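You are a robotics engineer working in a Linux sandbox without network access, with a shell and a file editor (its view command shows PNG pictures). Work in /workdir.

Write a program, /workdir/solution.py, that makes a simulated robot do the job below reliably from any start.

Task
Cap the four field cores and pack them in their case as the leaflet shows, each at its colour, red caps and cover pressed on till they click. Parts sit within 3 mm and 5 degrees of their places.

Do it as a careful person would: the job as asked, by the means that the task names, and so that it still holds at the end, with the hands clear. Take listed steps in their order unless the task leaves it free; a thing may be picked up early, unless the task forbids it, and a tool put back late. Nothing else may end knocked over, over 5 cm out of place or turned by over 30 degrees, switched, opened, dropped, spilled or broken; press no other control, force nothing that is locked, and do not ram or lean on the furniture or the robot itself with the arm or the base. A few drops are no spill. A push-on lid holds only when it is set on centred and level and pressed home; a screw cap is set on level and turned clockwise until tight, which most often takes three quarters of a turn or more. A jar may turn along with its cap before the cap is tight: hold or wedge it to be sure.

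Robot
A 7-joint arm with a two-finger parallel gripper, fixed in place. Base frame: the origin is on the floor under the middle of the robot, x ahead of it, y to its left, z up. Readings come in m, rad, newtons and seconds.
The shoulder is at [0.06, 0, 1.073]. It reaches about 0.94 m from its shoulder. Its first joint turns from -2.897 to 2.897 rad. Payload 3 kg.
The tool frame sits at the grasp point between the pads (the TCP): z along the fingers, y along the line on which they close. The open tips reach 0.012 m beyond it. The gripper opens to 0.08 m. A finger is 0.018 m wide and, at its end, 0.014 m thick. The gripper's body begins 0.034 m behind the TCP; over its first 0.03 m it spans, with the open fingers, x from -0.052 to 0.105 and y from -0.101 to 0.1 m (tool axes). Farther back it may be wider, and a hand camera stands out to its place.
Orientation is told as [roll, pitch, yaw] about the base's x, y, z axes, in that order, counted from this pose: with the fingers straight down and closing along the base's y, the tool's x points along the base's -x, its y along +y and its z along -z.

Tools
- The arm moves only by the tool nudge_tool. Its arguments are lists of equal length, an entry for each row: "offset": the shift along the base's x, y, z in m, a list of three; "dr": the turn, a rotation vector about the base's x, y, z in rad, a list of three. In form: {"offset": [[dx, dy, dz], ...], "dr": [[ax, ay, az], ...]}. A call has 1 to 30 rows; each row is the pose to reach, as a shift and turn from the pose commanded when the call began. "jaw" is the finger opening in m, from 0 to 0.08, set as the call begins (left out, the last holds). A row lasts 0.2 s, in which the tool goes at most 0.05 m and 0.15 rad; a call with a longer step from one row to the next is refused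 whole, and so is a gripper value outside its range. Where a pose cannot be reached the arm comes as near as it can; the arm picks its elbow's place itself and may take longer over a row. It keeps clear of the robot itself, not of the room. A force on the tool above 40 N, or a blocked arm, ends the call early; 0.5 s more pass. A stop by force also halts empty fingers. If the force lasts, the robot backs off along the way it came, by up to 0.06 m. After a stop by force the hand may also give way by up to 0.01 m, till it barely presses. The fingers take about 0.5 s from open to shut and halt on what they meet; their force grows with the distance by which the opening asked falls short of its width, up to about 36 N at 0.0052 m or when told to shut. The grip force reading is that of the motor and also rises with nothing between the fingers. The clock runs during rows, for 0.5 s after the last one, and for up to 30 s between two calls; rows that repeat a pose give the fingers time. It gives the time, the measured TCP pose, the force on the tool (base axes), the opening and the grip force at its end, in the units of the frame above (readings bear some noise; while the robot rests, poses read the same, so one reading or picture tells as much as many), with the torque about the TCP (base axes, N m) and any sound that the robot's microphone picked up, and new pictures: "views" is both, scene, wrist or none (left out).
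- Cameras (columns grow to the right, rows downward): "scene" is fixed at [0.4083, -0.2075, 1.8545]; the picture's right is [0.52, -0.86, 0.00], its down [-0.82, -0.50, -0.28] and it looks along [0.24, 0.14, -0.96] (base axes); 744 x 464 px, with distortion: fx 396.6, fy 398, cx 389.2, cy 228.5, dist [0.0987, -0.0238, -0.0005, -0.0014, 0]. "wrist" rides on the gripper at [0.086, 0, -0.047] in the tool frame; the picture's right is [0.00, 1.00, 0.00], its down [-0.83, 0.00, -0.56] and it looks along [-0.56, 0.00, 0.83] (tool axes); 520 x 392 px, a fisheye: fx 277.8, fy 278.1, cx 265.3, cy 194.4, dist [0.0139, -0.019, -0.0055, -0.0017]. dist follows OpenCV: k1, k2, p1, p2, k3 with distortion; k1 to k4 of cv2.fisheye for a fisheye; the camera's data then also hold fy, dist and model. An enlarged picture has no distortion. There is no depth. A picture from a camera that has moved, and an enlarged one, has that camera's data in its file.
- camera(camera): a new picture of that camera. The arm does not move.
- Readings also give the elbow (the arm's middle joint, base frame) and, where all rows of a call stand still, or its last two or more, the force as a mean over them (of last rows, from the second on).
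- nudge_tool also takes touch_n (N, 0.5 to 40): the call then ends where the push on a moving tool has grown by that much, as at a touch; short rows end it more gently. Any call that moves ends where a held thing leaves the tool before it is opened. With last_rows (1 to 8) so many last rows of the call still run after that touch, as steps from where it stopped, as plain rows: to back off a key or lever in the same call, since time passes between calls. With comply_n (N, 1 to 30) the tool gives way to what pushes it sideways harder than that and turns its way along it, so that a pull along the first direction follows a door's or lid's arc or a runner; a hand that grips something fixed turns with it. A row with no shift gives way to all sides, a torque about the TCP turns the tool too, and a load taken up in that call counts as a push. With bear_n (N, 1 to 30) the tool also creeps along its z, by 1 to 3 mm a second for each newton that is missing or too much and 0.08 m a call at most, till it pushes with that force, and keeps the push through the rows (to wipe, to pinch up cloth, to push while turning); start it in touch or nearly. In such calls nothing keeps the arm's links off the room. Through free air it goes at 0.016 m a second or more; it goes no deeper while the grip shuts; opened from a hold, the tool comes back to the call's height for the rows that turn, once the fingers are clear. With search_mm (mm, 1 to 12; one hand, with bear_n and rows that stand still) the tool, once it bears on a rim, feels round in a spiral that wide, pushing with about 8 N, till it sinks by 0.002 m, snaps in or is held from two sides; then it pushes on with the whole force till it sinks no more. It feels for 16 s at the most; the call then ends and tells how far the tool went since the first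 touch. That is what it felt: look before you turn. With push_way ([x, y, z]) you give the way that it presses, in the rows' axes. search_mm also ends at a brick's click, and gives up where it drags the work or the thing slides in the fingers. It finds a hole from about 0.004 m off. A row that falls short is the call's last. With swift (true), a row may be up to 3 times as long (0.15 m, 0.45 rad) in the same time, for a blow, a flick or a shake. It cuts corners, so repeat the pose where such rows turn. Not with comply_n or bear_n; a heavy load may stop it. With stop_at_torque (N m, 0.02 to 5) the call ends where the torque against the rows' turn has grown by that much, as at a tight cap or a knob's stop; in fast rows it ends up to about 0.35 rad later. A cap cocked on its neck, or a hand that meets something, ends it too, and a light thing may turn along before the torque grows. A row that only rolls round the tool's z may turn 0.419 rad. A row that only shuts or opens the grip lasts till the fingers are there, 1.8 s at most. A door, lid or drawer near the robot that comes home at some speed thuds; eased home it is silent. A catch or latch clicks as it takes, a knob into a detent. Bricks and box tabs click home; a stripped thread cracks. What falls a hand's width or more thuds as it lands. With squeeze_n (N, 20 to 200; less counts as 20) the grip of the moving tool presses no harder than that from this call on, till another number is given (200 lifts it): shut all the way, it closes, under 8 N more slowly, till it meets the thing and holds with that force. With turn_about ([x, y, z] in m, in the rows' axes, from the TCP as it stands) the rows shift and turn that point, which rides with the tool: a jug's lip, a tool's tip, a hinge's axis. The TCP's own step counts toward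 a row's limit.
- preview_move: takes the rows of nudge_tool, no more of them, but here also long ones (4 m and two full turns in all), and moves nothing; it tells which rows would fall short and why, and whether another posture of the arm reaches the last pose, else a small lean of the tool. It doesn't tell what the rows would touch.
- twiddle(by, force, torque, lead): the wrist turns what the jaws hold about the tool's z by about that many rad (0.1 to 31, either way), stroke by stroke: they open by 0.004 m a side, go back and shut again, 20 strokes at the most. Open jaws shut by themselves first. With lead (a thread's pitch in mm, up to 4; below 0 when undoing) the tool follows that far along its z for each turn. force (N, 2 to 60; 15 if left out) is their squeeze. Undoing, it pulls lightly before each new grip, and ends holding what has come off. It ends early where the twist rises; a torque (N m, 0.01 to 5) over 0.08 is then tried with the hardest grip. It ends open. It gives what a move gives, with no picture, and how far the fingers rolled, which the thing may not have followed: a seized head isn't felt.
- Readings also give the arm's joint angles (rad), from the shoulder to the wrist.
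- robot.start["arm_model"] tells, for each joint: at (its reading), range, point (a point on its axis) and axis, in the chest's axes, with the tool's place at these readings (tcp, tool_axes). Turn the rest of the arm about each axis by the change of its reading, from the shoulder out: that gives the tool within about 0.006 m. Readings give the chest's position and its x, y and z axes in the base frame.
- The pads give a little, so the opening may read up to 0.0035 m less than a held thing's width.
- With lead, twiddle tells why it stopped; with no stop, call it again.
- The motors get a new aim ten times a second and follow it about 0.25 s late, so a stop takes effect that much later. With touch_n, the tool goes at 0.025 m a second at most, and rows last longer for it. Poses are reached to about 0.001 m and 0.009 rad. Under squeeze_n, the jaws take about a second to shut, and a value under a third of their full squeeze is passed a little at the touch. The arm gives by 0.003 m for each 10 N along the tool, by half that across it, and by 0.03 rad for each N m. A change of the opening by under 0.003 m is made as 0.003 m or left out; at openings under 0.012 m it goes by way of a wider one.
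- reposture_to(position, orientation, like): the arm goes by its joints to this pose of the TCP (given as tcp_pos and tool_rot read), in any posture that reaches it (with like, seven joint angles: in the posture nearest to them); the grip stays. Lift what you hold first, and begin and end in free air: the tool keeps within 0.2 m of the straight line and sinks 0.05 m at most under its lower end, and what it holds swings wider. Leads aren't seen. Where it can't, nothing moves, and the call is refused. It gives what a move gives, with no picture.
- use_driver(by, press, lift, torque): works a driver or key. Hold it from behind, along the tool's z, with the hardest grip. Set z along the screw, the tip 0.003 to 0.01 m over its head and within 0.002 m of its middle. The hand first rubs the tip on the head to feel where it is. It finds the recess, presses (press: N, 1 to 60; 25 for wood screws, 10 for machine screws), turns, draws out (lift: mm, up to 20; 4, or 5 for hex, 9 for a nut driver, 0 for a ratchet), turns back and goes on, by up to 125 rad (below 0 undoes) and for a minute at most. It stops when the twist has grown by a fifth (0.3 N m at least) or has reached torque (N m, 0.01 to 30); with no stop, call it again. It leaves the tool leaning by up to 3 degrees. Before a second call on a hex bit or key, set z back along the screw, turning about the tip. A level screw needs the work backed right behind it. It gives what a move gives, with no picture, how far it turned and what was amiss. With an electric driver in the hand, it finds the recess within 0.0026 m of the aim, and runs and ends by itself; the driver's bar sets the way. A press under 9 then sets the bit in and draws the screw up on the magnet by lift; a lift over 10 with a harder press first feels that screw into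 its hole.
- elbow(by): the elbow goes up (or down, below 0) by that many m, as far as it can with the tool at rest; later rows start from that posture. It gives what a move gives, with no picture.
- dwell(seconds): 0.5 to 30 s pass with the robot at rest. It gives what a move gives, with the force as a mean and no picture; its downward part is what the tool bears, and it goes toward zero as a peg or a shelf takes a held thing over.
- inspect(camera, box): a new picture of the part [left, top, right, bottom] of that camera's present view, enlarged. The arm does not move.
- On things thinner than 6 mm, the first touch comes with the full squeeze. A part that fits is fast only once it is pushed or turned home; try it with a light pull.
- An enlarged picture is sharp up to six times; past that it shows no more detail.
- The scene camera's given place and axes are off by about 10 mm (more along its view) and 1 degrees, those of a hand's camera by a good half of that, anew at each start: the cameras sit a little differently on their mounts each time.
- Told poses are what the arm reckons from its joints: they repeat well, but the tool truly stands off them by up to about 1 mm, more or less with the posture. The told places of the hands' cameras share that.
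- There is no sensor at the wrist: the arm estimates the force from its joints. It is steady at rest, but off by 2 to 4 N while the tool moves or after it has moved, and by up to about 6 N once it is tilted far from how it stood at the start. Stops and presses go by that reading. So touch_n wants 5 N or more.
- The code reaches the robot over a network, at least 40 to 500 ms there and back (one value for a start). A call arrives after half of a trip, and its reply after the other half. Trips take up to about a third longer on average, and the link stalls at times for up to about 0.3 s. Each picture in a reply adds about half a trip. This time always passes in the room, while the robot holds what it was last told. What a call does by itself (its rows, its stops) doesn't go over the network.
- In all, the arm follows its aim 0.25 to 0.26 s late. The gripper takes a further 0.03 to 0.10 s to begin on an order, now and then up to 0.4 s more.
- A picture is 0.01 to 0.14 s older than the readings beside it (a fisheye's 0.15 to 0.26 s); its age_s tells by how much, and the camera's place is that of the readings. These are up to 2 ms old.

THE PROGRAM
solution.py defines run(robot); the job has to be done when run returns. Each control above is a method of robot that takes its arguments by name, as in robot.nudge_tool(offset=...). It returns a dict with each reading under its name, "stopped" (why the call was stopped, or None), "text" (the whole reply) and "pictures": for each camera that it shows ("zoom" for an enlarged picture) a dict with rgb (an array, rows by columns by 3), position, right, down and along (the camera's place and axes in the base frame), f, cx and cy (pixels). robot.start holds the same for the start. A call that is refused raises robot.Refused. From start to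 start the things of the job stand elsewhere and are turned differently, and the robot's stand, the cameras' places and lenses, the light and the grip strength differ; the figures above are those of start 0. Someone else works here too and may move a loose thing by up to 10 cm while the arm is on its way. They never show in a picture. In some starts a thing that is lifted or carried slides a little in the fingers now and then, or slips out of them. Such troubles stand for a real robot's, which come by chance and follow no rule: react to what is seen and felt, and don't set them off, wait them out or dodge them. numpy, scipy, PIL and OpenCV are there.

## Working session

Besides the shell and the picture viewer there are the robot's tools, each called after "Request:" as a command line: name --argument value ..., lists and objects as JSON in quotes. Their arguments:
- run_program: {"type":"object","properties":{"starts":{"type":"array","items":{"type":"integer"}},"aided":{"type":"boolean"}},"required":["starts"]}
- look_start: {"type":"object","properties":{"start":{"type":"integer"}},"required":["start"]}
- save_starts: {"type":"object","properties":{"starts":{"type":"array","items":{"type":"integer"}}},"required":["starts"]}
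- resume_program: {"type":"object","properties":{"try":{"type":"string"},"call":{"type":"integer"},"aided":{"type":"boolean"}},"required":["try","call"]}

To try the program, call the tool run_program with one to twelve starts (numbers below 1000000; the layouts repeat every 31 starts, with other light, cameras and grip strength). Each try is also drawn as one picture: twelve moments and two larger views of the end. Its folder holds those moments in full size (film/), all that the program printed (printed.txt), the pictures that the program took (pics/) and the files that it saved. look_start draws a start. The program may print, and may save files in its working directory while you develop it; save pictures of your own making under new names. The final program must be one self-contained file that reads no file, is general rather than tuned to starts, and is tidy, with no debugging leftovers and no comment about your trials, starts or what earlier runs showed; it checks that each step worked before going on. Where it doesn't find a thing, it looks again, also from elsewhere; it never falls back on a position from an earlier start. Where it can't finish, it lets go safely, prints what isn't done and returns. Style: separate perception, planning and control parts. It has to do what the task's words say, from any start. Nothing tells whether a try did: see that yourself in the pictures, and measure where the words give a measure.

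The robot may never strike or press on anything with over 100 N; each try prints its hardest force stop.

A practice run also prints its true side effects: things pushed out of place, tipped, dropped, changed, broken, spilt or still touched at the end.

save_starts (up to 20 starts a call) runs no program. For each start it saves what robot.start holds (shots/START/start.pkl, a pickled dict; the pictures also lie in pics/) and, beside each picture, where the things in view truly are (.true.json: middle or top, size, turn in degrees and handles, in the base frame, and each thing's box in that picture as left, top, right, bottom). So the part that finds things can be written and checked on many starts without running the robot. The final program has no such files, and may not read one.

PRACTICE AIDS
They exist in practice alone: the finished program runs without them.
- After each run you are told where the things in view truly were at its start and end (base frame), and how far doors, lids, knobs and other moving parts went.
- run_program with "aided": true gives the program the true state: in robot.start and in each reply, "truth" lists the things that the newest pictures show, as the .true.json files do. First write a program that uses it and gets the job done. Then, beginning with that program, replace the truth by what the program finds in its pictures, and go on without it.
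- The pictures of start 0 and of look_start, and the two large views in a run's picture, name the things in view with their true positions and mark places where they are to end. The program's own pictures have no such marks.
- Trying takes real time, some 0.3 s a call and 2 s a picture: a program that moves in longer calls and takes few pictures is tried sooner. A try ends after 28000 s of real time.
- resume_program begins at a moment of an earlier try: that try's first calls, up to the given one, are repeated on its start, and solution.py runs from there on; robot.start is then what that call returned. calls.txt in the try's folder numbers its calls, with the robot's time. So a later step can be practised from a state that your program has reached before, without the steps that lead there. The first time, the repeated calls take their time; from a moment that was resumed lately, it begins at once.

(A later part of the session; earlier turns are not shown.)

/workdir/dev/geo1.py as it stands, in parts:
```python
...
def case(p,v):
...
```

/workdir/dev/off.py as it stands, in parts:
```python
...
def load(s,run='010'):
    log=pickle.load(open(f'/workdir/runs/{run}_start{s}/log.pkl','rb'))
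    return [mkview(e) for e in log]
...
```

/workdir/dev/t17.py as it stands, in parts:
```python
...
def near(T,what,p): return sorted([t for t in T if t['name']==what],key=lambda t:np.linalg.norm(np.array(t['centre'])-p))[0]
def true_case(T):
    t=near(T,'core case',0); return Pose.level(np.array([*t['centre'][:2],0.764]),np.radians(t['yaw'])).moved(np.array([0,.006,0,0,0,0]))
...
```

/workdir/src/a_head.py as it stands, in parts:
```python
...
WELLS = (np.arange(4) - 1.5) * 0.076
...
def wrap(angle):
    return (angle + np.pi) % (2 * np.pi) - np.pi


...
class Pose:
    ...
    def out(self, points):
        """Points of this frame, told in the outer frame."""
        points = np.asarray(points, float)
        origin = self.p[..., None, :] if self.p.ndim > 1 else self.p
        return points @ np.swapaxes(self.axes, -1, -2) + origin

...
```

```bash
cd /workdir; cat src/g_stance.py src/h_plan.py src/m_arm.py; cat dev/tail.py dev/note.py dev/n.sh
```

```text
# ======================================================================================
# Planning: stances of the hand
# A stance is (x, y, z, lean about x, lean about y, yaw). Its yaw is not wrapped, so that
# the straight way between two stances never passes the end of the last joint.
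# ======================================================================================

def make_stance(p, yaw, pitch=0.0):
    """A stance; with a pitch above zero the fingers point toward the camera's side."""
    p, yaw, pitch = np.asarray(p, float), np.asarray(yaw, float), np.asarray(pitch, float)
    columns = np.broadcast_arrays(p[..., 0], p[..., 1], p[..., 2],
                                  -pitch * np.sin(yaw), pitch * np.cos(yaw), yaw)
    return np.stack(columns, -1)


def shifted(stance, shift):
    return stance + np.concatenate([shift, np.zeros_like(shift)], -1)


def hand_pose(stance):
    lean = stance[..., 3:] * (1, 1, 0)
    return Pose(stance[..., :3], turn(lean) @ turn(stance[..., 5:] * Z) @ DOWN)


def stance_of(hand, near_yaw):
    lean = swing(-Z, hand.axes[:, 2])
    yaw = Pose(hand.p, turn(-lean) @ hand.axes @ DOWN).yaw
    return np.array([*hand.p, *lean[:2], near_yaw + wrap(yaw - near_yaw)])


def bearing_of(p):
    return np.arctan2(p[..., 1] - SHOULDER[1], p[..., 0] - SHOULDER[0])


def range_of(p):
    return np.hypot(p[..., 0] - SHOULDER[0], p[..., 1] - SHOULDER[1])


def slack(stance):
    """How much farther the arm could stretch at a stance; far below zero past the last joint."""
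    hand = hand_pose(stance)
    along = hand.axes[..., 2]
    to_flange = hand.p - WRIST_DROP * along - SHOULDER
    axial = (to_flange * along).sum(-1)
    across = np.sqrt(np.maximum((to_flange ** 2).sum(-1) - axial ** 2, 0))
    roll = stance[..., 5] - bearing_of(hand.p)
    usable = (roll >= ROLL_RANGE[0]) & (roll <= ROLL_RANGE[1]) & (range_of(hand.p) > 0.27)
    return np.where(usable, ARM_SPAN - np.hypot(axial, across - WRIST_OFFSET), -1.0)


def viewing_stance(target, yaw, distance, pitch=0.0):
    """The stance from which the hand camera looks straight at a point."""
    axes = hand_pose(make_stance(np.zeros(3), yaw, pitch)).axes
    return make_stance(target - axes @ (CAMERA_AT + distance * CAMERA_ALONG), yaw, pitch)


def with_yaw_in_range(stance):
    """The same pose, with its yaw as near as can be to the middle of the last joint's range."""
    middle = bearing_of(stance) + np.mean(ROLL_RANGE)
    return np.concatenate([stance[..., :5], (middle + wrap(stance[..., 5] - middle))[..., None]], -1)


def within_reach(stance, margin=0.01):
    """A stance, brought toward the arm's middle range till the arm reaches it."""
    stance = with_yaw_in_range(stance)
    bearing = bearing_of(stance)
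    stance[5] = bearing + np.clip(stance[5] - bearing, ROLL_RANGE[0] + 0.01, ROLL_RANGE[1] - 0.01)
    ways = shifted(stance, np.linspace(0, 1, 40)[:, None] * (0.5 - range_of(stance)) * heading(bearing))
    return ways[(slack(ways) > margin).argmax()]


# ======================================================================================
# Planning: room for the hand, grasps, places and routes
# ======================================================================================

TIGHT = 0.005       # less room than this round the hand is avoided where that can be done


@functools.lru_cache(maxsize=None)
def hand_skin(jaw):
    """Points on the hand, in the tool frame; denser toward the finger tips."""
    return np.concatenate([box_points(low, high, 0.006 - 0.13 * min(high[2], 0))
                           for low, high in (*finger_boxes(jaw), *HAND_BOXES)])


def room(stances, points, bodies, table, enough=0.02):
    """For each stance, the least distance of the points to the bodies, and to the table for
    those behind the fingers; far below zero where the arm does not reach."""
    least = np.full(len(stances), -1.0)
    reached = slack(stances) > 0.002
    if reached.any():
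        cloud = hand_pose(stances[reached]).out(points)
        distance = np.where(points[:, 2] < -0.035, cloud[..., 2] - table, enough)
        low, high = cloud.min((0, 1)) - enough, cloud.max((0, 1)) + enough
        for body in bodies:
            corners = body.skin(1)
            if (corners.max(0) > low).all() and (corners.min(0) < high).all():
                near = cloud[..., 2] < corners[:, 2].max() + enough
                distance[near] = np.minimum(distance[near], body.distance(cloud[near]))
        least[reached] = np.minimum(distance.min(1), enough)
    return least


def opening(kind, margin):
    return min(JAW_OPEN, 2 * kind.radius + 2 * margin)


def best_of(stances, rooms, cost, what):
    """The stance with the most room, less its cost."""
    best = np.argmax(rooms - cost)
    note("best", what, stances[best], rooms[best]) #D
    if rooms[best] < -0.002:
        raise Setback(f"there is no room to {what}")
    return stances[best]


def near_joint_end(stances):
    roll = stances[:, 5] - bearing_of(stances)
    return (roll < ROLL_RANGE[0] + 0.15) | (roll > ROLL_RANGE[1] - 0.15)


def seating_cost(scene, stances):
    """At a seat the camera likes to look along the row, and always from the same end."""
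    return 0.002 * (abs(wrap(stances[:, 5] - scene.case.yaw - np.pi)) + near_joint_end(stances))


@dataclass
class Grasp:
    stance: np.ndarray
    room: float
    direct: bool        # whether the part can go to its seat in this grasp


def grasp_yaws(part):
    return part.pose.yaw + (np.array([0, np.pi]) if part.kind is COVER else spread(np.pi, np.pi / 36)[1:])


def upright_grasp(scene, part, bodies, seat, yaw_now):
    """The best grasp from straight above. A core has to end with its label to the front, so the
    room at its seat counts as well."""
    kind, lift = part.kind, (part.kind.grip - part.kind.half) * Z
    stances = with_yaw_in_range(make_stance(part.pose.p + lift, grasp_yaws(part)))
    rooms, direct = room(stances, hand_skin(opening(kind, 0.008)), bodies, scene.table), seat is not None
    cost = 0.002 * abs(stances[:, 5] - yaw_now) + 0.004 * near_joint_end(stances)
    if direct and kind is CORE:
        ends = with_yaw_in_range(make_stance(seat.p + lift, stances[:, 5] + seat.yaw - part.pose.yaw))
        both = np.minimum(rooms, room(ends, hand_skin(opening(kind, 0.004)), bodies, scene.table))
        direct = both.max() > 0.002
        if direct:
            rooms, cost = np.minimum(both, 0.008), 0.2 * cost + seating_cost(scene, ends)
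    best = np.argmax(rooms - cost)
    return Grasp(stances[best], rooms[best], direct)


def leaning_grasp(scene, part, bodies, yaw_now):
    """The best grasp of a far part: the hand leans outward about the closing line, and with
    more strain also a little across it, and stays a little short of the part's middle."""
    kind = part.kind
    yaw, pitch, strain = grid(grasp_yaws(part), np.arange(0, 0.75, 0.05), (0, 0.5, 1)).T
    ahead, aside = heading(yaw), heading(yaw + np.pi / 2)
    outward = heading(bearing_of(part.pose.p))
    along, across = (np.clip(3 * axis @ outward, -1, 1)[:, None] for axis in (ahead, aside))
    lean = pitch[:, None] * np.sign(along) * ahead + strain[:, None] * across * aside * (0.1 if kind is FOOT else 0.05)
    short = strain[:, None] * (0.008 * along * ahead + 0.005 * across * aside)
    stances = with_yaw_in_range(np.column_stack([(part.pose.p - short) * (X + Y), np.cross(lean, Z)[:, :2], yaw]))
    tips = grid((-0.0095, 0.0095), np.array([-1, 1]) * (opening(kind, 0.011) / 2 + 0.014), [FINGER_TIP])
    gap = 0.0025 if kind is FOOT else kind.grip - FINGER_TIP
    stances[:, 2] = part.pose.p[2] - kind.half + gap - hand_pose(stances).out(tips)[..., 2].min(1)
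    cost = (0.02 * pitch + 0.005 * strain - 0.4 * np.minimum(slack(stances), 0.01)
            + 0.001 * abs(stances[:, 5] - yaw_now) + 0.004 * near_joint_end(stances))
    rooms = room(stances, hand_skin(opening(kind, 0.011)), bodies, scene.table)
    best = np.argmax(np.minimum(rooms, 0.012) - cost * (rooms > TIGHT) + (rooms > TIGHT))
    return Grasp(stances[best], rooms[best], False)


def plan_grasp(scene, part, seat, yaw_now, ignored=None):
    bodies = scene.bodies(part, ignored)
    grasp = upright_grasp(scene, part, bodies, seat, yaw_now)
    if grasp.room < TIGHT:
        leaning = leaning_grasp(scene, part, bodies, yaw_now)
        grasp = leaning if leaning.room > grasp.room + 0.003 else grasp
    note("grasp", part.kind.name, grasp.stance, grasp.room, grasp.direct) #D
    return grasp


def find_blocker(scene, part, yaw_now):
    """The loose thing that keeps the hand from a part, and the space that it has to leave."""
    others = sorted((other for other in scene.loose if other is not part),
                    key=lambda other: other.bodies()[0].distance(part.pose.p))
    for other in others[:3]:
        grasp = plan_grasp(scene, part, None, yaw_now, other)
        if grasp.room > 2 * TIGHT:
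            hand = hand_pose(grasp.stance)
            return other, [box(hand, *corners) for corners in (*HAND_BOXES, *finger_boxes(JAW_OPEN))]
    return None, []


def stance_for(held, pose, near_yaw):
    """The stance that brings a held part to a pose."""
    return stance_of(pose @ held.inverse(), near_yaw)


def placements(scene, kind, held, poses):
    """The stances that bring a held part to each of some poses, and the room just over each."""
    stances = with_yaw_in_range(np.array([stance_for(held, poses[i], 0.0) for i in range(len(poses.p))]))
    return stances, room(shifted(stances, 0.004 * Z), hand_skin(opening(kind, 0.004)), scene.bodies(), scene.table)


def plan_seating(scene, kind, held, seat):
    """The stance in which to seat a held part."""
    yaws = {CORE: [0.0], COVER: [0.0, np.pi]}.get(kind, spread(np.pi, np.pi / 24)[1:])
    stances, rooms = placements(scene, kind, held, seat.moved(grid([0], [0], [0], [0], [0], yaws)))
    return best_of(stances, np.minimum(rooms, 0.008), seating_cost(scene, stances), f"seat a {kind.name}")


def plan_parking(scene, kind, held, pose, keep_out=()):
    """The stance in which to set a held part on a free spot of the table, in easy reach."""
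    ground = cv2.convexHull(np.float32(scene.ground)[:, :2].copy())
    spots = grid(pose.p[0] + spread(0.36, 0.015), pose.p[1] + spread(0.36, 0.015), [scene.table + kind.half])
    spots = spots[(range_of(spots) < (0.81 if kind is COVER else 0.77)) & (range_of(spots) > 0.4)]
    spots = spots[[cv2.pointPolygonTest(ground, tuple(spot[:2]), True) > -0.005 for spot in spots]]
    skin = np.concatenate([body.skin(0.025) for body in bodies_of(kind, Pose.level(np.zeros(3), pose.yaw))])
    free = np.min([body.distance(spots[:, None] + skin).min(1) for body in (*scene.bodies(), *keep_out)], 0)
    merit = 6 * np.minimum(free, 0.035) - np.linalg.norm(spots - pose.p, axis=1)
    turns = np.zeros(1) if kind is COVER else spread(1.2, 0.3)
    for spot in spots[free > 0.008][np.argsort(-merit[free > 0.008])[:30]]:
        stances, rooms = placements(scene, kind, held, Pose.level(np.tile(spot, (len(turns), 1)), pose.yaw + turns))
        if rooms.max() > 0.006:
            return best_of(stances, rooms, 0.003 * abs(turns), "park")
    raise Setback(f"there is no room to set down a {kind.name}")


def plan_side_view(scene, part, bearing):
    """A stance from which the camera sees a core's side at about this bearing."""
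    around, askew, height = grid(spread(0.9, 0.15), spread(0.6, 0.2), (0.16, 0.2)).T
    yaw = bearing + around + askew + np.pi
    camera = part.pose.p + height[:, None] * (0.82 * heading(bearing + around) + Z)
    stances = with_yaw_in_range(make_stance(camera - CAMERA_AT @ np.swapaxes(turn(yaw[:, None] * Z) @ DOWN, 1, 2), yaw))
    cost = 0.01 * around ** 2 + 0.005 * askew ** 2 + 0.05 * height
    return best_of(stances, room(stances, hand_skin(JAW_OPEN), scene.bodies(), scene.table), cost, "look")


def survey_stances(case, round_number):
    """Stances that show the whole table; each round looks from a little elsewhere."""
    shift, askew = ((0, 0), (-0.1, 0.7), (0.06, -0.7))[round_number % 3]
    return [within_reach(viewing_stance(case.out([x, y + shift, 0]), case.yaw + np.pi / 2 + yaw + askew, 0.43, 0.27))
            for x, y, yaw in ((-0.36, 0.04, 0.2), (0, 0.14, 0), (0.36, 0.04, -0.2))]


def label_stances(case):
    """Stances from which the camera sees the fronts of the seated cores, two at a time."""
    return [within_reach(viewing_stance(case.out([x, -CORE.radius, 0.02]), case.yaw + np.pi / 2, 0.19))
            for x in (WELLS[:2].mean(), WELLS[2:].mean())]


def stance_at_seat(scene, kind, pose, askew=0.0):
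    """The stance in which the fingers hold a seated part from the front and the back."""
    stances = with_yaw_in_range(make_stance(pose.p + (kind.grip - kind.half) * Z,
                                            scene.case.yaw + askew + np.array([0, np.pi])))
    return stances[np.argmax(np.minimum(slack(stances), 0.005) - 0.2 * seating_cost(scene, stances))]


def calibration_stances(case):
    """Stances round the case that differ in place, distance, yaw and pitch."""
    return [within_reach(viewing_stance(case.out([x, y, 0]), case.yaw + np.pi / 2 + yaw, distance, pitch))
            for x, y, yaw, distance, pitch in ((0.04, 0, -1.2, 0.27, 0), (-0.1, 0, 0, 0.27, 0),
                                               (0.1, 0, 0, 0.25, 0.2), (-0.03, 0, 1.57, 0.2, 0),
                                               (0, 0.02, 1.57, 0.3, 0.3), (0, 0, 3.0, 0.27, 0.3))]


def search_stances(start):
    """High stances from which to look for the case, nearest first."""
    bearings = sorted(spread(2.2, 0.55), key=lambda b: abs(b - bearing_of(start)) + 0.6 * abs(b))
    return [make_stance(SHOULDER + 0.45 * heading(np.float64(b)) + 0.08 * Z, b, 0.15) for b in bearings]


def plan_route(scene, start, goal, points):
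    """The corners of the lowest way with room all along: up, across (if need be bent toward
    the robot) and down. It is never so low that it would meet a core unseen."""
    bodies, best = scene.bodies(), (-np.inf, None)
    lowest = max(start[2], goal[2])
    for height, bend in grid(lowest + np.arange(0, max(1.1 - lowest, 0.01), 0.01), (0, 0.1)):
        a, b = (shifted(end, (height - end[2]) * Z) for end in (start, goal))
        middle = (a + b) / 2
        corners = [a, shifted(middle, -bend * heading(bearing_of(middle))), b] if bend else [a, b]
        way = np.concatenate([np.linspace(p, q, 2 + int(np.linalg.norm((q - p) * (1, 1, 1, 0.1, 0.1, 0.1)) / 0.02))
                              for p, q in zip(corners, corners[1:])])
        least = min(room(way, points, bodies, scene.table).min(),
                    hand_pose(a).out(points)[:, 2].min() - scene.table - 0.04)
        if least > best[0] + 1e-4:
            best = (least, corners)
        if least > 0.018:
            break
    note("route", best[0], best[1][0][2], len(best[1])) #D
    return [*best[1], goal]


# ======================================================================================
# Control
# ======================================================================================

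class Arm:
    """Moves the hand, takes its pictures and keeps its last readings. Rows count from the
    commanded stance, the aim, which is steadier than the measured one."""
    ASTRAY = np.array([0.0015] * 3 + [0.012] * 3)
    GIVE = 0.00035      # by how much the arm yields to each newton along the tool

    def __init__(self, robot):
        self.robot = robot
        self.mount = np.zeros(6)
        self.snaps = 0
        self.take_readings(robot.start, 0.0)
        self.aim = self.stance

    def take_readings(self, reply, near_yaw):
        roll, pitch, yaw = reply["tool_rot"]
        self.hand = Pose(np.array(reply["tcp_pos"], float),
                         turn(yaw * Z) @ turn(pitch * Y) @ turn(roll * X) @ DOWN)
        self.stance = stance_of(self.hand, near_yaw)
        self.width = reply["width"]
        self.force = np.array(reply.get("mean force") or reply["wrist_force"], float)
        self.listen(reply)

    def listen(self, reply):
        self.snaps += any(word in str(reply.get("heard")) for word in ("snap", "click"))

    def send(self, stances, **options):
        """One call through these stances. True if it ran to its end."""
        hands, start = hand_pose(np.asarray(stances)), hand_pose(self.aim)
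        reply = self.robot.nudge_tool(
            offset=(hands.p - start.p).tolist(),
            dr=[turn_vector(axes @ start.axes.T).tolist() for axes in hands.axes], **options)
        self.take_readings(reply, (self.aim[5] + stances[-1][5]) / 2)
        miss = self.stance - stances[-1]
        self.aim = stances[-1] + miss * np.where(abs(miss) > self.ASTRAY, 1, 0.15)
        return not reply["stopped"]

    def go(self, goal, step=0.045, **options):
        """Go straight to a stance, easing in and out. True unless something stopped the hand."""
        change = goal - self.aim
        rows = int(np.ceil(1.5 * max(np.linalg.norm(change[:3]) / step,
                                     (abs(change[5]) + np.hypot(*change[3:5])) / 0.14, 0.1)))
        t = np.minimum(np.arange(1, rows + 2) / rows, 1)
        way = self.aim + (t * t * (3 - 2 * t))[:, None] * change
        size = 30 if abs(change[5]) < 2.7 else 20
        return all(self.send(part, **options) for part in np.array_split(way, -(-len(way) // size)))

    def rise(self, height, step=0.025, **options):
        return self.go(shifted(self.aim, height * Z), step, **options)

    def feel_toward(self, goal, step, force):
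        """Go slowly to a stance. True if the hand got there without a touch."""
        rows = int(np.ceil(np.linalg.norm((goal - self.aim)[:3]) / step)) + 1
        way = np.linspace(self.aim, goal, rows + 1)[1:]
        return all(self.send(part, touch_n=force) for part in np.array_split(way, -(-rows // 30)))

    def set_jaw(self, jaw, **options):
        self.send([self.aim] * 4, jaw=float(jaw), **options)

    def bear(self, force, rows, **options):
        """Press straight down with a force."""
        self.send([self.aim] * rows, bear_n=force, push_way=[0, 0, -1], **options)

    def ease_off(self):
        """Rise till the hand barely presses."""
        if self.force[2] > 4:
            self.rise(self.GIVE * self.force[2])

    def look(self, window=None):
        """A picture from the hand camera, whole or a window enlarged, with the hand masked."""
        if window is None:
            reply = self.robot.camera(camera="wrist")
        else:
            reply = self.robot.inspect(camera="wrist", box=list(window))
        self.listen(reply)
        view = View(reply["pictures"]["wrist" if window is None else "zoom"], self.mount)
        view.clear = view.without([box(self.hand, np.subtract(low, 0.001), np.add(high, 0.001))
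                                   for low, high in (*finger_boxes(self.width), HAND_BOXES[0])])
        return view


import pickle, time, traceback
_run = run
class Spy:
    def __init__(s, r): s.r = r; s.start = r.start; s.Refused = r.Refused; s.log = []; s.n = 0; s.last = r.start
    def __getattr__(s, k):
        def f(**kw):
            x = getattr(s.r, k)(**kw); s.n += 1
            if 'tcp_pos' in x: s.last = x
            opts = {a: b for a, b in kw.items() if a not in ('offset', 'dr', 'camera', 'push_way')}
            if k == 'nudge_tool':
                note(f"#{s.n} t{x['time']:.0f}", len(kw['offset']), opts, '->', x['tcp_pos'], np.round(x['tool_rot'], 3), 'w', x['width'], 'F', np.round(x['wrist_force'], 0), x.get('heard') or '', x['stopped'] or '')
            else:
                note(f"#{s.n}", k, 'pic', len(s.log), x.get('heard') or '')
            if x.get('pictures'):
                p = dict(list(x['pictures'].values())[0]); p['rgb'] = cv2.imencode('.png', p['rgb'])[1]
                s.log.append(dict(pic=p, hand=(ARMS[0].hand.p, ARMS[0].hand.axes), width=ARMS[0].width, mount=ARMS[0].mount, n=s.n, truth=x.get('truth')))
            return x
        return f
ARMS = []
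_init = Arm.__init__
def _spy_init(self, robot): _init(self, robot); ARMS[:] = [self]
Arm.__init__ = _spy_init
def run(robot):
    spy = Spy(robot); t0 = time.process_time()
    try: _run(spy)
    except Exception: note(traceback.format_exc()); print(traceback.format_exc()[-600:])
    note('cpu', time.process_time() - t0)
    open('notes.txt', 'w').write('\n'.join(NOTES))
    pickle.dump(spy.log, open('log.pkl', 'wb'))
NOTES = []
def note(*args):
    NOTES.append(" ".join(np.array2string(np.asarray(a), precision=4, suppress_small=True, max_line_width=200) if isinstance(a, (np.ndarray, float, np.floating, list, tuple)) else str(a) for a in args))
#!/bin/bash
# n.sh RUN_start : the notes without detector chatter
grep -vE '^(confirm|face|leaflet) ' /workdir/runs/$1/notes.txt | sed 's/  */ /g; s/\[ /[/g; s/ \]/]/g' | cut -c1-${2:-230}
```

```bash
cd /workdir; for r in runs/016_*; do echo == $r; cat $r/printed.txt | head; grep -cE '^touch' $r/notes.txt; grep -E '^(touch|search|press|SETBACK|letter|cpu|caps)' $r/notes.txt | sed 's/  */ /g; s/\[ /[/g; s/ \]/]/g' | cut -c1-150 | awk '/^touch/{printf "T%s ", $4; next} /^letter/{printf "L(%s,%s) ",$2,$3; next} /^press/{printf "P%s ", $NF; next} {print ""; print}' ; tail -1 $r/calls.txt; done
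```

```text
== runs/016_start23
Trying again: a core slipped out of the fingers.
The case is packed.
13
T0.0043 T0.0039 T0.0026 T0.0029 T0.0002 T-0.0001 T-0.0001 
SETBACK a core slipped out of the fingers
T0.0004 L(-0.0175,0.8424) L(-0.0175,0.8668) L(0.,0.8429) L(0.0175,0.8517) T-0.0005 P1 T-0.0007 P1 
SETBACK a red cap has to be taken anew
T-0.0003 P1 
SETBACK a red cap has to be taken anew
T-0.0005 P0 P1 L(-0.0262,0.8521) L(-0.0087,0.8699) L(0.0087,0.8562) L(0.0262,0.872) 
caps [0. 1. 1. 0.]

caps [0. 1. 1. 0.]
T-0.0005 P0 P1 
cpu 74.717
343 586.5 s nudge_tool
== runs/016_start26
The case is packed.
13
T0.0024 T0.0027 T0.0034 
SETBACK a foot cap has to be taken anew
T0.0026 T0.0001 T0. T-0.0004 T0.0004 L(-0.0087,0.8912) L(-0.0087,0.9241) L(-0.0349,0.894) L(-0.0262,0.8994) T-0.0001 P1 T-0.0001 P1 
SETBACK a red cap has to be taken anew
T-0.0003 P1 
SETBACK a red cap has to be taken anew
T0. P1 L(-0.0175,0.8898) L(0.,0.9222) L(-0.0175,0.8863) L(-0.0175,0.8968) 
caps [0. 1. 1. 1.]

caps [0. 0.9978 1. 0.]
T0.001 P1 
cpu 74.6437
351 701.4 s nudge_tool
== runs/016_start28
Trying again: a foot cap is not where it was.
The case is packed.
13
T0.0033 T0.0037 T0.0035 
SETBACK a foot cap is not where it was
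T0.0029 T0.0003 T-0.0001 T0.0002 T0. L(0.0262,0.8885) L(-0.0087,0.9064) L(-0.0087,0.8838) L(-0.0349,0.9105) T-0.0001 P1 T0. P1 
SETBACK a red cap has to be taken anew
T-0.0002 P1 T-0.0002 P1 L(0.0349,0.9006) L(-0.0087,0.9305) L(-0.0087,0.872) L(-0.0349,0.8969) 
caps [0. 1. 1. 0.]

caps [0. 1. 0.919 0.]
T0.0002 P1 
cpu 72.1983
296 568.6 s nudge_tool
== runs/016_start29
Trying again: a label did not face the front.
The case is packed.
13
T0.0039 T0.0043 T0.0031 T0.0049 T0.0001 T-0.0001 T0. T0.0004 L(0.0262,0.863) L(0.0524,0.864) L(-0.0262,0.8455) L(-0.0087,0.8624) T-0.0002 P1 T-0.0006 P1 T-0.0006 P1 
SETBACK a red cap has to be taken anew
T-0.0004 P1 L(0.0262,0.8762) L(0.0611,0.8885) L(-0.0262,0.8289) L(0.,0.8687) 
SETBACK a label did not face the front
L(0.0349,0.8691) L(0.,0.886) L(-0.0175,0.8381) L(0.,0.8436) 
caps [0. 1. 1. 0.]

caps [0. 1. 1. 0.]
T-0.0006 P1 
cpu 48.8344
319 545.5 s nudge_tool
== runs/016_start30
Trying again: a core slipped out of the fingers.
The case is packed.
13
T0.0037 T0.0037 T0.0025 
SETBACK a foot cap has to be taken anew
T0.0041 T-0.0002 T-0.0004 T0. 
SETBACK a core slipped out of the fingers
T-0.0001 L(-0.0087,0.901) L(0.0087,0.9051) L(0.0262,0.8684) L(0.,0.9078) T-0.0004 P1 T-0.0004 P1 
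SETBACK a red cap has to be taken anew
T-0.0002 P1 
SETBACK a red cap has to be taken anew
T-0.0001 P1 L(-0.0262,0.8787) L(0.0087,0.9068) L(0.0262,0.875) L(0.0175,0.9132) 
caps [0. 1. 1. 0.9861]

caps [0. 0.9994 1. 0.]
T0.0003 P0 P1 
cpu 71.1107
379 641.6 s nudge_tool
== runs/016_start37
The case is packed.
14
T0.0051 T-0.0001 T0.004 
SETBACK a foot cap has to be taken anew
T0.0026 
SETBACK a foot cap has to be taken anew
T0.004 T0.0003 T-0. T0.0003 T0.0001 L(0.0262,0.8954) L(-0.0349,0.8986) L(-0.0349,0.8784) L(0.0087,0.9009) T-0.0002 P1 T-0.0005 P1 T-0.0003 P1 
SETBACK a red cap has to be taken anew
T-0.0003 P1 L(0.0262,0.8942) L(-0.0262,0.9029) L(-0.0262,0.8695) L(0.0087,0.9096) 
caps [0. 1. 0. 0.]

caps [0. 1. 1. 0.]
T0. P1 
cpu 74.7578
333 583.5 s nudge_tool
```

```bash
cd /workdir; cat dev/runlog.py dev/tr.py dev/t17.py dev/off.py dev/ed.py
```

```text
from off import *
import sol,re
def loadrun(name,want=None):
    log=pickle.load(open(f'/workdir/runs/{name}/log.pkl','rb')); out={}
    for i,e in enumerate(log):
        if want is not None and i not in want: continue
        e['pic']['rgb']=cv2.imdecode(e['pic']['rgb'],-1); v=View(e['pic'],e['mount']); h=Pose(*e['hand'])
        v.clear=v.without([box(h,np.subtract(low,0.001),np.add(high,0.001)) for low,high in (*finger_boxes(e['width']),HAND_BOXES[0])])
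        v.hand=h; v.n=e['n']; v.width=e['width']; out[i]=v
    return out
def pics_with(name,pat):
    """picture numbers whose following notes match"""
    out=[];cur=None
    for l in open(f'/workdir/runs/{name}/notes.txt'):
        m=re.match(r'#\d+ (camera|inspect) pic (\d+)',l)
        if m: cur=int(m[2])
        elif re.search(pat,l) and cur is not None and cur not in out: out.append(cur)
    return out
def label(img,t):
    img=img.copy(); cv2.putText(img,str(t),(4,16),0,0.55,(255,255,0),2); return img
def show(items,cols=3,size=None):
    ims=[]
    for name,idx in items:
        for i,v in loadrun(name,idx).items():
            im=v.rgb if size is None else cv2.resize(v.rgb,(size,size*v.rgb.shape[0]//v.rgb.shape[1]),interpolation=cv2.INTER_AREA)
            ims.append(label(im,f'{name[-8:]} {i}'))
    save(ims,cols)
if __name__=='__main__':
    a=sys.argv[1:]; show([(n,[int(x) for x in i.split(',')]) for n,i in zip(a[2::2],a[3::2])],int(a[0]),int(a[1]) or None)
import pickle,sys,numpy as np
log=pickle.load(open(f'/workdir/runs/{sys.argv[1]}/log.pkl','rb')); name=sys.argv[2]
for i in range(int(sys.argv[3]),int(sys.argv[4])+1):
    e=log[i]; h=e['hand'][0]
    T=sorted([t for t in e['truth'] or [] if name in t['name']],key=lambda t:np.linalg.norm(np.array(t['centre'])-h))[:int(sys.argv[5]) if len(sys.argv)>5 else 1]
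    print(i,np.round(h,4),[(t['centre'],t['yaw'],t['tilt']) for t in T])
from runlog import *
NAME={FOOT:'foot cap',CORE:'field core',CAP:'top cap',COVER:'case cover'}
def items(runs,pat='^held'):
    for name in runs:
        txt=open(f'/workdir/runs/{name}/notes.txt').read().split('\n'); cur=None; want={}; took=None
        for l in txt:
            m=re.match(r'#\d+ (camera|inspect) pic (\d+)',l)
            if m: cur=int(m[2])
            if l.startswith('took'): took=np.array(re.findall(r'-?\d+\.\d*',l)[:3],float); took[1]=0
            if re.match(pat,l):
                for k in NAME:
                    if l.split(' ',1)[1].startswith(k.name): want.setdefault(cur,(k,took))
        log=pickle.load(open(f'/workdir/runs/{name}/log.pkl','rb'))
        for i,v in loadrun(name,want).items(): yield name,i,v,want[i][0],want[i][1],log[i]['truth']
def near(T,what,p): return sorted([t for t in T if t['name']==what],key=lambda t:np.linalg.norm(np.array(t['centre'])-p))[0]
def true_case(T):
    t=near(T,'core case',0); return Pose.level(np.array([*t['centre'][:2],0.764]),np.radians(t['yaw'])).moved(np.array([0,.006,0,0,0,0]))
def true_stacks(T,case):
    return [b for k in (FOOT,CORE,CAP) for t in T if t['name']==NAME[k] for b in bodies_of(k,Pose(np.array(t['centre'])))]
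RUNS=[f'014_start{s}' for s in (19,33,34,35,36,37,38,39)]
if __name__=='__main__':
    R={}
    for name,i,v,kind,took,T in items(RUNS):
        if kind is COVER: continue
        h=near(T,NAME[kind],v.hand.p); hp=np.array(h['centre']); case=true_case(T)
        f=fit_edges([v],case_shape,case,(0.004,0.004,0.001,0,0,0.02),(0.005,0.003,0.002,0.001),true_stacks(T,case))
        w=np.argmin(abs(WELLS-case.into(hp)[0])); wellp=f.pose.out([WELLS[w],0,0])
        H=v.hand.axes@DOWN; H=Pose.level(np.zeros(3),Pose(0,H).yaw).axes
        prior=v.hand@Pose(took,DOWN)
        fit=measure_held(v,kind,prior,v.hand)
        fl=fit_edges([v],close_shape(kind,False),prior,(0.01,0.001,0.01,0,0,0),(0.003,0.002,0.0015,0.001)).pose
        r=dict(prior=(prior.p-hp)@H,fit=(fit.p-hp)@H,flat=(fl.p-hp)@H,tilt=turn_vector(prior.axes.T@fit.axes)*[1,1,0]+[0,0,h['tilt']*1e-3],flat_prior=(fl.p-prior.p)@H)
        if kind in BELOW:
            b=np.array(near(T,NAME[BELOW[kind]],wellp)['centre']); place=Pose(np.array([*wellp[:2],f.pose.p[2]+BELOW[kind].seat+BELOW[kind].half]))
            others=[x for x in true_stacks(T,case) if np.linalg.norm((x.pose.p-place.p)[:2])>0.03]
            m=measure_seated(v,BELOW[kind],place,v.hiders(others,place.p)+bodies_of(kind,fit),level=True)
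            r['well']=(place.p-b)@H
            if m: r['below']=(m.p-b)@H; r['below_well']=(m.p-place.p)@H
        for k,x in r.items(): R.setdefault((kind.name,k),[]).append(x*1000)
    for k,x in R.items(): print(k,len(x),np.round(np.mean(x,0),2),np.round(np.std(x,0),2),np.round(np.abs(x).max(0),1))
import sys; sys.path.insert(0,'/workdir')
from sol import *
import pickle,json,time,glob
np.set_printoptions(precision=4,suppress=True,linewidth=170)
STARTS=[0,1,3,6,8,11,18,23,26,30]
def truth(s):
    out=[]
    for c in ('scene','wrist'):
        for x in json.load(open(f'/workdir/shots/{s}/pics/000_{c}.true.json'))['things']:
            if not any(x['name']==y['name'] and np.allclose(x['centre'],y['centre']) for y in out): out.append(x)
    return out
def mkview(e,mount=np.zeros(6)):
    v=View(e['pic'],mount); h=Pose(*e['hand'])
    v.clear=v.without([box(h,np.subtract(low,0.002),np.add(high,0.002)) for low,high in finger_boxes(e['width'])])
    v.hand=h
    return v
def load(s,run='010'):
    log=pickle.load(open(f'/workdir/runs/{run}_start{s}/log.pkl','rb'))
    return [mkview(e) for e in log]
def draw(v,shape,pose,img=None,col=(0,255,0),k=2):
    img=cv2.resize(v.rgb,None,fx=k,fy=k,interpolation=cv2.INTER_CUBIC) if img is None else img
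    for e in shape(pose.into(v.camera.p)):
        for p in v.project(pose.out(e.points[e.valid])):
            cv2.circle(img,tuple(int(round(x)) for x in (p+.5)*k-.5),0,col,-1)
    return img
def save(ims,cols=3,name='/tmp/m.png'):
    h=max(i.shape[0] for i in ims); w=max(i.shape[1] for i in ims); r=-(-len(ims)//cols)
    W=np.zeros((h*r,w*cols,3),np.uint8)
    for k,i in enumerate(ims): W[k//cols*h:k//cols*h+i.shape[0],k%cols*w:k%cols*w+i.shape[1]]=i
    cv2.imwrite(name,W[...,::-1])
def sub(p,pairs):
    p='/workdir/'+p; s=open(p).read()
    for a,b in pairs:
        assert a in s,(p,a)
        s=s.replace(a,b,1)
    open(p,'w').write(s)
def between(p,a,b,new):
    p='/workdir/'+p; s=open(p).read(); i=s.index(a); j=s.index(b,i) if b else len(s)
    open(p,'w').write(s[:i]+new+s[j:])
```

```bash
cd /workdir/dev; for r in 016_start23 016_start30 015_start38 015_start37; do echo == $r; ./n.sh $r 200 | grep -n -B14 -A6 'SETBACK.*slipped' | grep -vE 'label|best' ; done; grep -l slipped ../runs/*/printed.txt
```

```text
== 016_start23
301-#156 t269 2 {} -> [0.2744 0.6371 0.8547] [-0.002 -0.002 2.217] w 0.08 F [0. -2. 2.] 
302-#157 camera pic 43 
303-case [0. 0. 0.] 0. 0. 0
304-grasp core [0.2744 0.6382 0.778 -0. -0. 2.2166] 0.008 True
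305-#158 t271 3 {'jaw': 0.069} -> [0.2746 0.6381 0.8097] [0. 0. 2.219] w 0.0691 F [-0. -1. 1.] 
306-#159 inspect pic 44 
307-loose core [-0.0007 0.0003 0.] 0.9146 164
308-#160 t273 9 {'touch_n': 7} -> [0.2734 0.6385 0.7778] [0. 0. 2.217] w 0.0691 F [0. 2. 4.] 
309-#161 t275 4 {'jaw': 0.0, 'squeeze_n': 36} -> [0.2733 0.6384 0.7777] [0. 0. 2.217] w 0.0533 F [-0. 1. 4.] 
310-took [0.0002 -0.0003 0.0127] 0.0533
312-route 0.02 0.8587 2
313-#162 t276 5 {} -> [0.2734 0.6386 0.8585] [-0.002 0.002 2.217] w 0. F [0. 2. 2.] stopped in row 5: the held thing left the tool; the commanded pose is now the measured one
314-#163 t278 4 {'jaw': 0.08} -> [0.2733 0.6387 0.8587] [-0.002 0.002 2.217] w 0.08 F [0. 1. 2.] 
315:SETBACK a core slipped out of the fingers
316-route 0.02 1.1039 2
317-#164 t281 10 {} -> [0.2732 0.6383 1.1037] [-0.002 0.002 2.217] w 0.08 F [-1. -0. 2.] 
318-#165 t284 10 {} -> [0.2591 0.5961 1.1035] [-0.005 0.272 1.681] w 0.08 F [-1. 1. 1.] 
319-#166 camera pic 45 
320-case [0.0004 0.0006 -0.0003] 0.0016 0.9858 141
321-route 0.02 1.1039 2
== 016_start30
357-#185 camera pic 49 
358-case [0. 0. 0.] 0. 0. 0
359-grasp core [0.186 0.6662 0.7791 -0. 0. 1.1868] 0.008 True
360-#186 t331 3 {'jaw': 0.069} -> [0.1853 0.6662 0.8108] [-0.002 -0.001 1.181] w 0.0689 F [1. -0. -0.] 
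361-#187 inspect pic 50 
362-loose core [0. 0.0002 0.] 0.9024 164
363-#188 t333 9 {'touch_n': 7} -> [0.1858 0.6666 0.7794] [-0.002 0. 1.181] w 0.0689 F [-1. -2. 0.] 
364-#189 t335 4 {'jaw': 0.0, 'squeeze_n': 36} -> [0.1857 0.6665 0.7793] [0. 0. 1.185] w 0.0533 F [-0. -2. -0.] 
365-took [-0.0001 -0.0003 0.0132] 0.0533
367-route 0.02 0.8603 2
368-#190 t336 5 {} -> [0.1857 0.6665 0.8602] [-0.002 0. 1.187] w 0.0533 F [2. 0. -3.] 
369-#191 t339 15 {} -> [0.3865 0.5689 0.8601] [0. 0. 2.028] w 0. F [-0. -2. -0.] thud stopped in row 10: the held thing left the tool; the commanded pose is now the measured one
370-#192 t341 4 {'jaw': 0.08} -> [0.3869 0.5687 0.8599] [-0.002 0. 2.026] w 0.0801 F [1. -1. -1.] 
371:SETBACK a core slipped out of the fingers
372-route 0.02 1.1051 2
373-#193 t343 10 {} -> [0.3861 0.5686 1.1052] [-0.002 0. 2.026] w 0.0801 F [1. -1. -2.] 
374-#194 t345 8 {} -> [0.2563 0.5947 1.105] [-0.002 0.267 1.689] w 0.0801 F [1. -1. 1.] 
375-#195 camera pic 51 
376-case [0.0006 0.0006 -0.0003] -0.0002 1. 131
377-route 0.02 1.1051 2
== 015_start38
68-#40 t94 2 {} -> [0.2071 0.6491 0.8215] [-0.002 -0.002 2.096] w 0.08 F [-0. -2. 0.] 
69-#41 camera pic 14 
70-case [0. 0. 0.] 0. 0. 0
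71-grasp foot cap [0.2073 0.6496 0.759 -0. -0. 2.0944] 0.02 True
72-#42 t97 3 {'jaw': 0.0748} -> [0.2068 0.6499 0.7909] [-0.002 -0.002 2.096] w 0.0749 F [-0. -4. -1.] 
73-#43 inspect pic 15 
74-loose foot cap [-0.0005 0.0004 0.] 0.9432 88
75-#44 t100 9 {'touch_n': 7} -> [0.207 0.6503 0.759] [-0.002 -0.002 2.096] w 0.0749 F [-2. -1. 2.] 
76-#45 t103 4 {'jaw': 0.0, 'squeeze_n': 24} -> [0.2068 0.6501 0.7591] [0.003 0.004 2.096] w 0.0581 F [1. -0. 1.] 
77-took [0.0001 0. 0.0106] 0.0581
79-route 0.02 0.8251 2
80-#46 t105 4 {} -> [0.2071 0.6499 0.8251] [0.005 0.005 2.094] w 0.0449 F [-0. -2. -4.] stopped in row 4: the held thing left the tool; the commanded pose is now the measured one
81-#47 t107 4 {'jaw': 0.08} -> [0.2072 0.6499 0.8251] [0.005 0.005 2.094] w 0.08 F [-0. -2. -4.] 
82:SETBACK a foot cap slipped out of the fingers
83-grasp foot cap [0.3679 0.7193 0.759 -0. -0. 2.0944] 0.02 False
84-grasp foot cap [0.3679 0.7193 0.759 -0. -0. 2.0944] 0.02 True
85-route 0.02 0.8251 2
86-#48 t109 7 {} -> [0.3681 0.7188 0.8243] [0.005 0.005 2.094] w 0.08 F [-2. -2. -1.] 
87-#49 t110 2 {} -> [0.3683 0.7191 0.8218] [0.005 0.005 2.094] w 0.08 F [-0. -2. 0.] 
88-#50 camera pic 16 
== 015_start37
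102-case [0.0002 -0.0002 0.0002] -0.0007 0.8936 47
103-grasp foot cap [0.4327 0.7111 0.7561 -0.0174 -0.1992 3.0543] 0.0145 False
104-#59 t135 3 {'jaw': 0.08} -> [0.4331 0.7113 0.7876] [-0.003 0.199 3.052] w 0.0801 F [4. -1. -0.] 
105-#60 inspect pic 19 
106-loose foot cap [-0.0004 -0.0001 0.] 0.8523 88
107-#61 t138 9 {'touch_n': 7} -> [0.4327 0.7109 0.7564] [-0.003 0.199 3.052] w 0.0801 F [2. -0. -0.] 
108-#62 t140 4 {'jaw': 0.0, 'squeeze_n': 24} -> [0.4327 0.7108 0.7563] [-0.003 0.199 3.052] w 0.0584 F [2. -0. -0.] 
109-took [-0.0021 -0.0001 0.0081] 0.0584
110-SETBACK a foot cap has to be taken anew
112-route 0.02 0.8203 2
113-#63 t141 4 {} -> [0.4319 0.7106 0.8205] [-0.003 0.199 3.052] w 0.0584 F [0. -1. -0.] 
114-#64 t143 3 {} -> [0.4174 0.6803 0.8203] [-0.005 0.197 3.052] w 0.0262 F [3. -2. 0.] stopped in row 3: the held thing left the tool; the commanded pose is now the measured one
115-#65 t144 4 {'jaw': 0.08} -> [0.4173 0.6805 0.8204] [-0.003 0.197 3.052] w 0.0801 F [2. -2. -0.] 
116:SETBACK a foot cap slipped out of the fingers
117-grasp foot cap [0.2599 0.799 0.7561 0.1813 -0.0845 4.2761] 0.02 False
118-grasp foot cap [0.2599 0.799 0.7561 0.1813 -0.0845 4.2761] 0.02 False
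119-route 0.02 0.8203 2
120-#66 t155 17 {} -> [0.26 0.7983 0.8197] [0. 0.194 -2.005] w 0.0801 F [2. -0. 1.] 
121-#67 t156 2 {} -> [0.2601 0.7983 0.8188] [0. 0.194 -2.007] w 0.0801 F [2. -1. 1.] 
122-#68 camera pic 20 
../runs/014_start37/printed.txt
../runs/015_start37/printed.txt
../runs/015_start38/printed.txt
../runs/016_start23/printed.txt
../runs/016_start30/printed.txt
```

```bash
cd /workdir/dev; cat > t34.py <<'E'
from t17 import *
for name in sys.argv[1:]:
    log=pickle.load(open(f'/workdir/runs/{name}/log.pkl','rb'))
    cur=None; L=[]
    for l in open(f'/workdir/runs/{name}/notes.txt'):
        m=re.match(r'#\d+ (camera|inspect) pic (\d+)',l)
        if m: cur=int(m[2])
        if l.startswith('letter'): L.append((cur,float(l.split()[1])))
    for k in range(0,len(L),4):
        i=L[k][0]; T=log[i]['truth']+log[i-1]['truth']; case=true_case(T)
        tr=[np.degrees(wrap(np.radians(near(T,'field core',case.out([x,0,0.02]))['yaw'])-case.yaw)) for x in WELLS]
        print(name,i,'meas',np.round(np.degrees([x[1] for x in L[k:k+4]]),1),'true',np.round(tr,1))
E
python3 t34.py 016_start{23,26,28,29,30,37}; ./n.sh 016_start29 200 | grep -E '^(label|grasp core|took|held core)' | sed -n 1,60p
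```

```text
016_start23 57 meas [-1. -1.  0.  1.] true [-1. -1. -0.  1.]
016_start23 79 meas [-1.5 -0.5  0.5  1.5] true [-1. -1. -0.  1.]
016_start26 53 meas [-0.5 -0.5 -2.  -1.5] true [-1. -1. -1. -2.]
016_start26 77 meas [-1.  0. -1. -1.] true [-1. -0. -1. -1.]
016_start28 48 meas [ 1.5 -0.5 -0.5 -2. ] true [ 2. -1. -0. -2.]
016_start28 68 meas [ 2.  -0.5 -0.5 -2. ] true [ 2. -1. -0. -2.]
016_start29 52 meas [ 1.5  3.  -1.5 -0.5] true [ 2.  3. -1. -1.]
016_start29 72 meas [ 1.5  3.5 -1.5  0. ] true [ 2.  3. -1. -1.]
016_start29 74 meas [ 2.  0. -1.  0.] true [ 2. -1. -1. -1.]
016_start30 62 meas [-0.5  0.5  1.5  0. ] true [-1. -0.  2. -0.]
016_start30 86 meas [-1.5  0.5  1.5  1. ] true [-1. -0.  2.  1.]
016_start37 54 meas [ 1.5 -2.  -2.   0.5] true [ 1. -2. -2. -0.]
016_start37 74 meas [ 1.5 -1.5 -1.5  0.5] true [ 1. -2. -2. -0.]
took [-0.0001 0.0003 0.0103] 0.0584
took [0. -0.0002 0.0106] 0.0584
took [0.0006 0.0002 0.0102] 0.0584
took [-0.0004 -0.0002 0.0101] 0.0581
label [0.3418 0.3547 0.7657] None 2.9322 False
label [0.3418 0.3547 0.7657] 3 -2.1468 False
label [0.3418 0.3547 0.7657] 3 -2.1991 True
grasp core [0.3418 0.3547 0.7787 -0. 0. 1.0297] 0.02 False
grasp core [0.3418 0.3547 0.7787 -0. -0. 2.5133] 0.008 True
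grasp core [0.3419 0.3553 0.7787 -0. -0. 2.5133] 0.008 True
took [-0.0002 0.0002 0.0133] 0.0532
held core [-0.0008 0.0005 0.0006] 0.0165 0.8333 114
label [0.7338 -0.0314 0.7657] 2 -0.9076 False
label [0.7338 -0.0309 0.7657] 2 0.6807 False
label [0.7338 -0.0319 0.7657] 2 -2.4086 False
label [0.7347 -0.0311 0.7657] 2 -2.234 True
grasp core [0.7347 -0.0311 0.7787 -0. 0. 0.733] 0.02 False
grasp core [0.7347 -0.0311 0.7787 -0. -0. 2.4784] 0.008 True
grasp core [0.7337 -0.0313 0.7787 -0. -0. 2.4784] 0.008 True
took [0.0001 0.0003 0.0125] 0.0532
held core [-0.0011 0.0006 0.0008] 0.0037 0.9565 115
held core [0. 0. -0.0001] 0.0029 0.9478 115
label [0.6114 0.0485 0.7657] 1 -1.9722 True
grasp core [0.6114 0.0485 0.7787 -0. -0. 2.3911] 0.02 False
grasp core [0.6114 0.0485 0.7787 -0. -0. 2.7402] 0.008 True
grasp core [0.6111 0.048 0.7787 -0. -0. 2.7402] 0.008 True
took [0.0003 -0.0002 0.0134] 0.0532
held core [0.0003 0.0009 0.0007] 0.0181 0.8534 116
held core [0.0001 -0.0004 0.0003] 0.0024 0.9391 115
label [0.2895 0.5116 0.7657] 0 3.002 False
label [0.2895 0.5116 0.7657] 0 3.0369 True
grasp core [0.2895 0.5116 0.7787 0. 0. -0.1047] 0.02 False
grasp core [0.2895 0.5116 0.7787 -0. 0. 1.4661] 0.008 True
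grasp core [0.2899 0.512 0.7787 -0. 0. 1.4661] 0.008 True
took [0.0001 -0.0005 0.0129] 0.0532
held core [-0.0015 0.0005 0.0007] 0.0049 0.9649 114
held core [-0.0002 0.0003 -0.0001] 0.0056 0.9825 114
took [0.0001 0. 0.0081] 0.0581
took [0.0003 -0.0003 0.0086] 0.0581
took [0.0001 -0.0004 0.0084] 0.0581
took [-0.0067 -0.0003 0.0088] 0.0581
took [-0.0003 -0.0001 0.0079] 0.0584
took [-0.0001 -0.0001 0.0077] 0.0581
took [0. 0.0002 -0.0018] 0.0157
```

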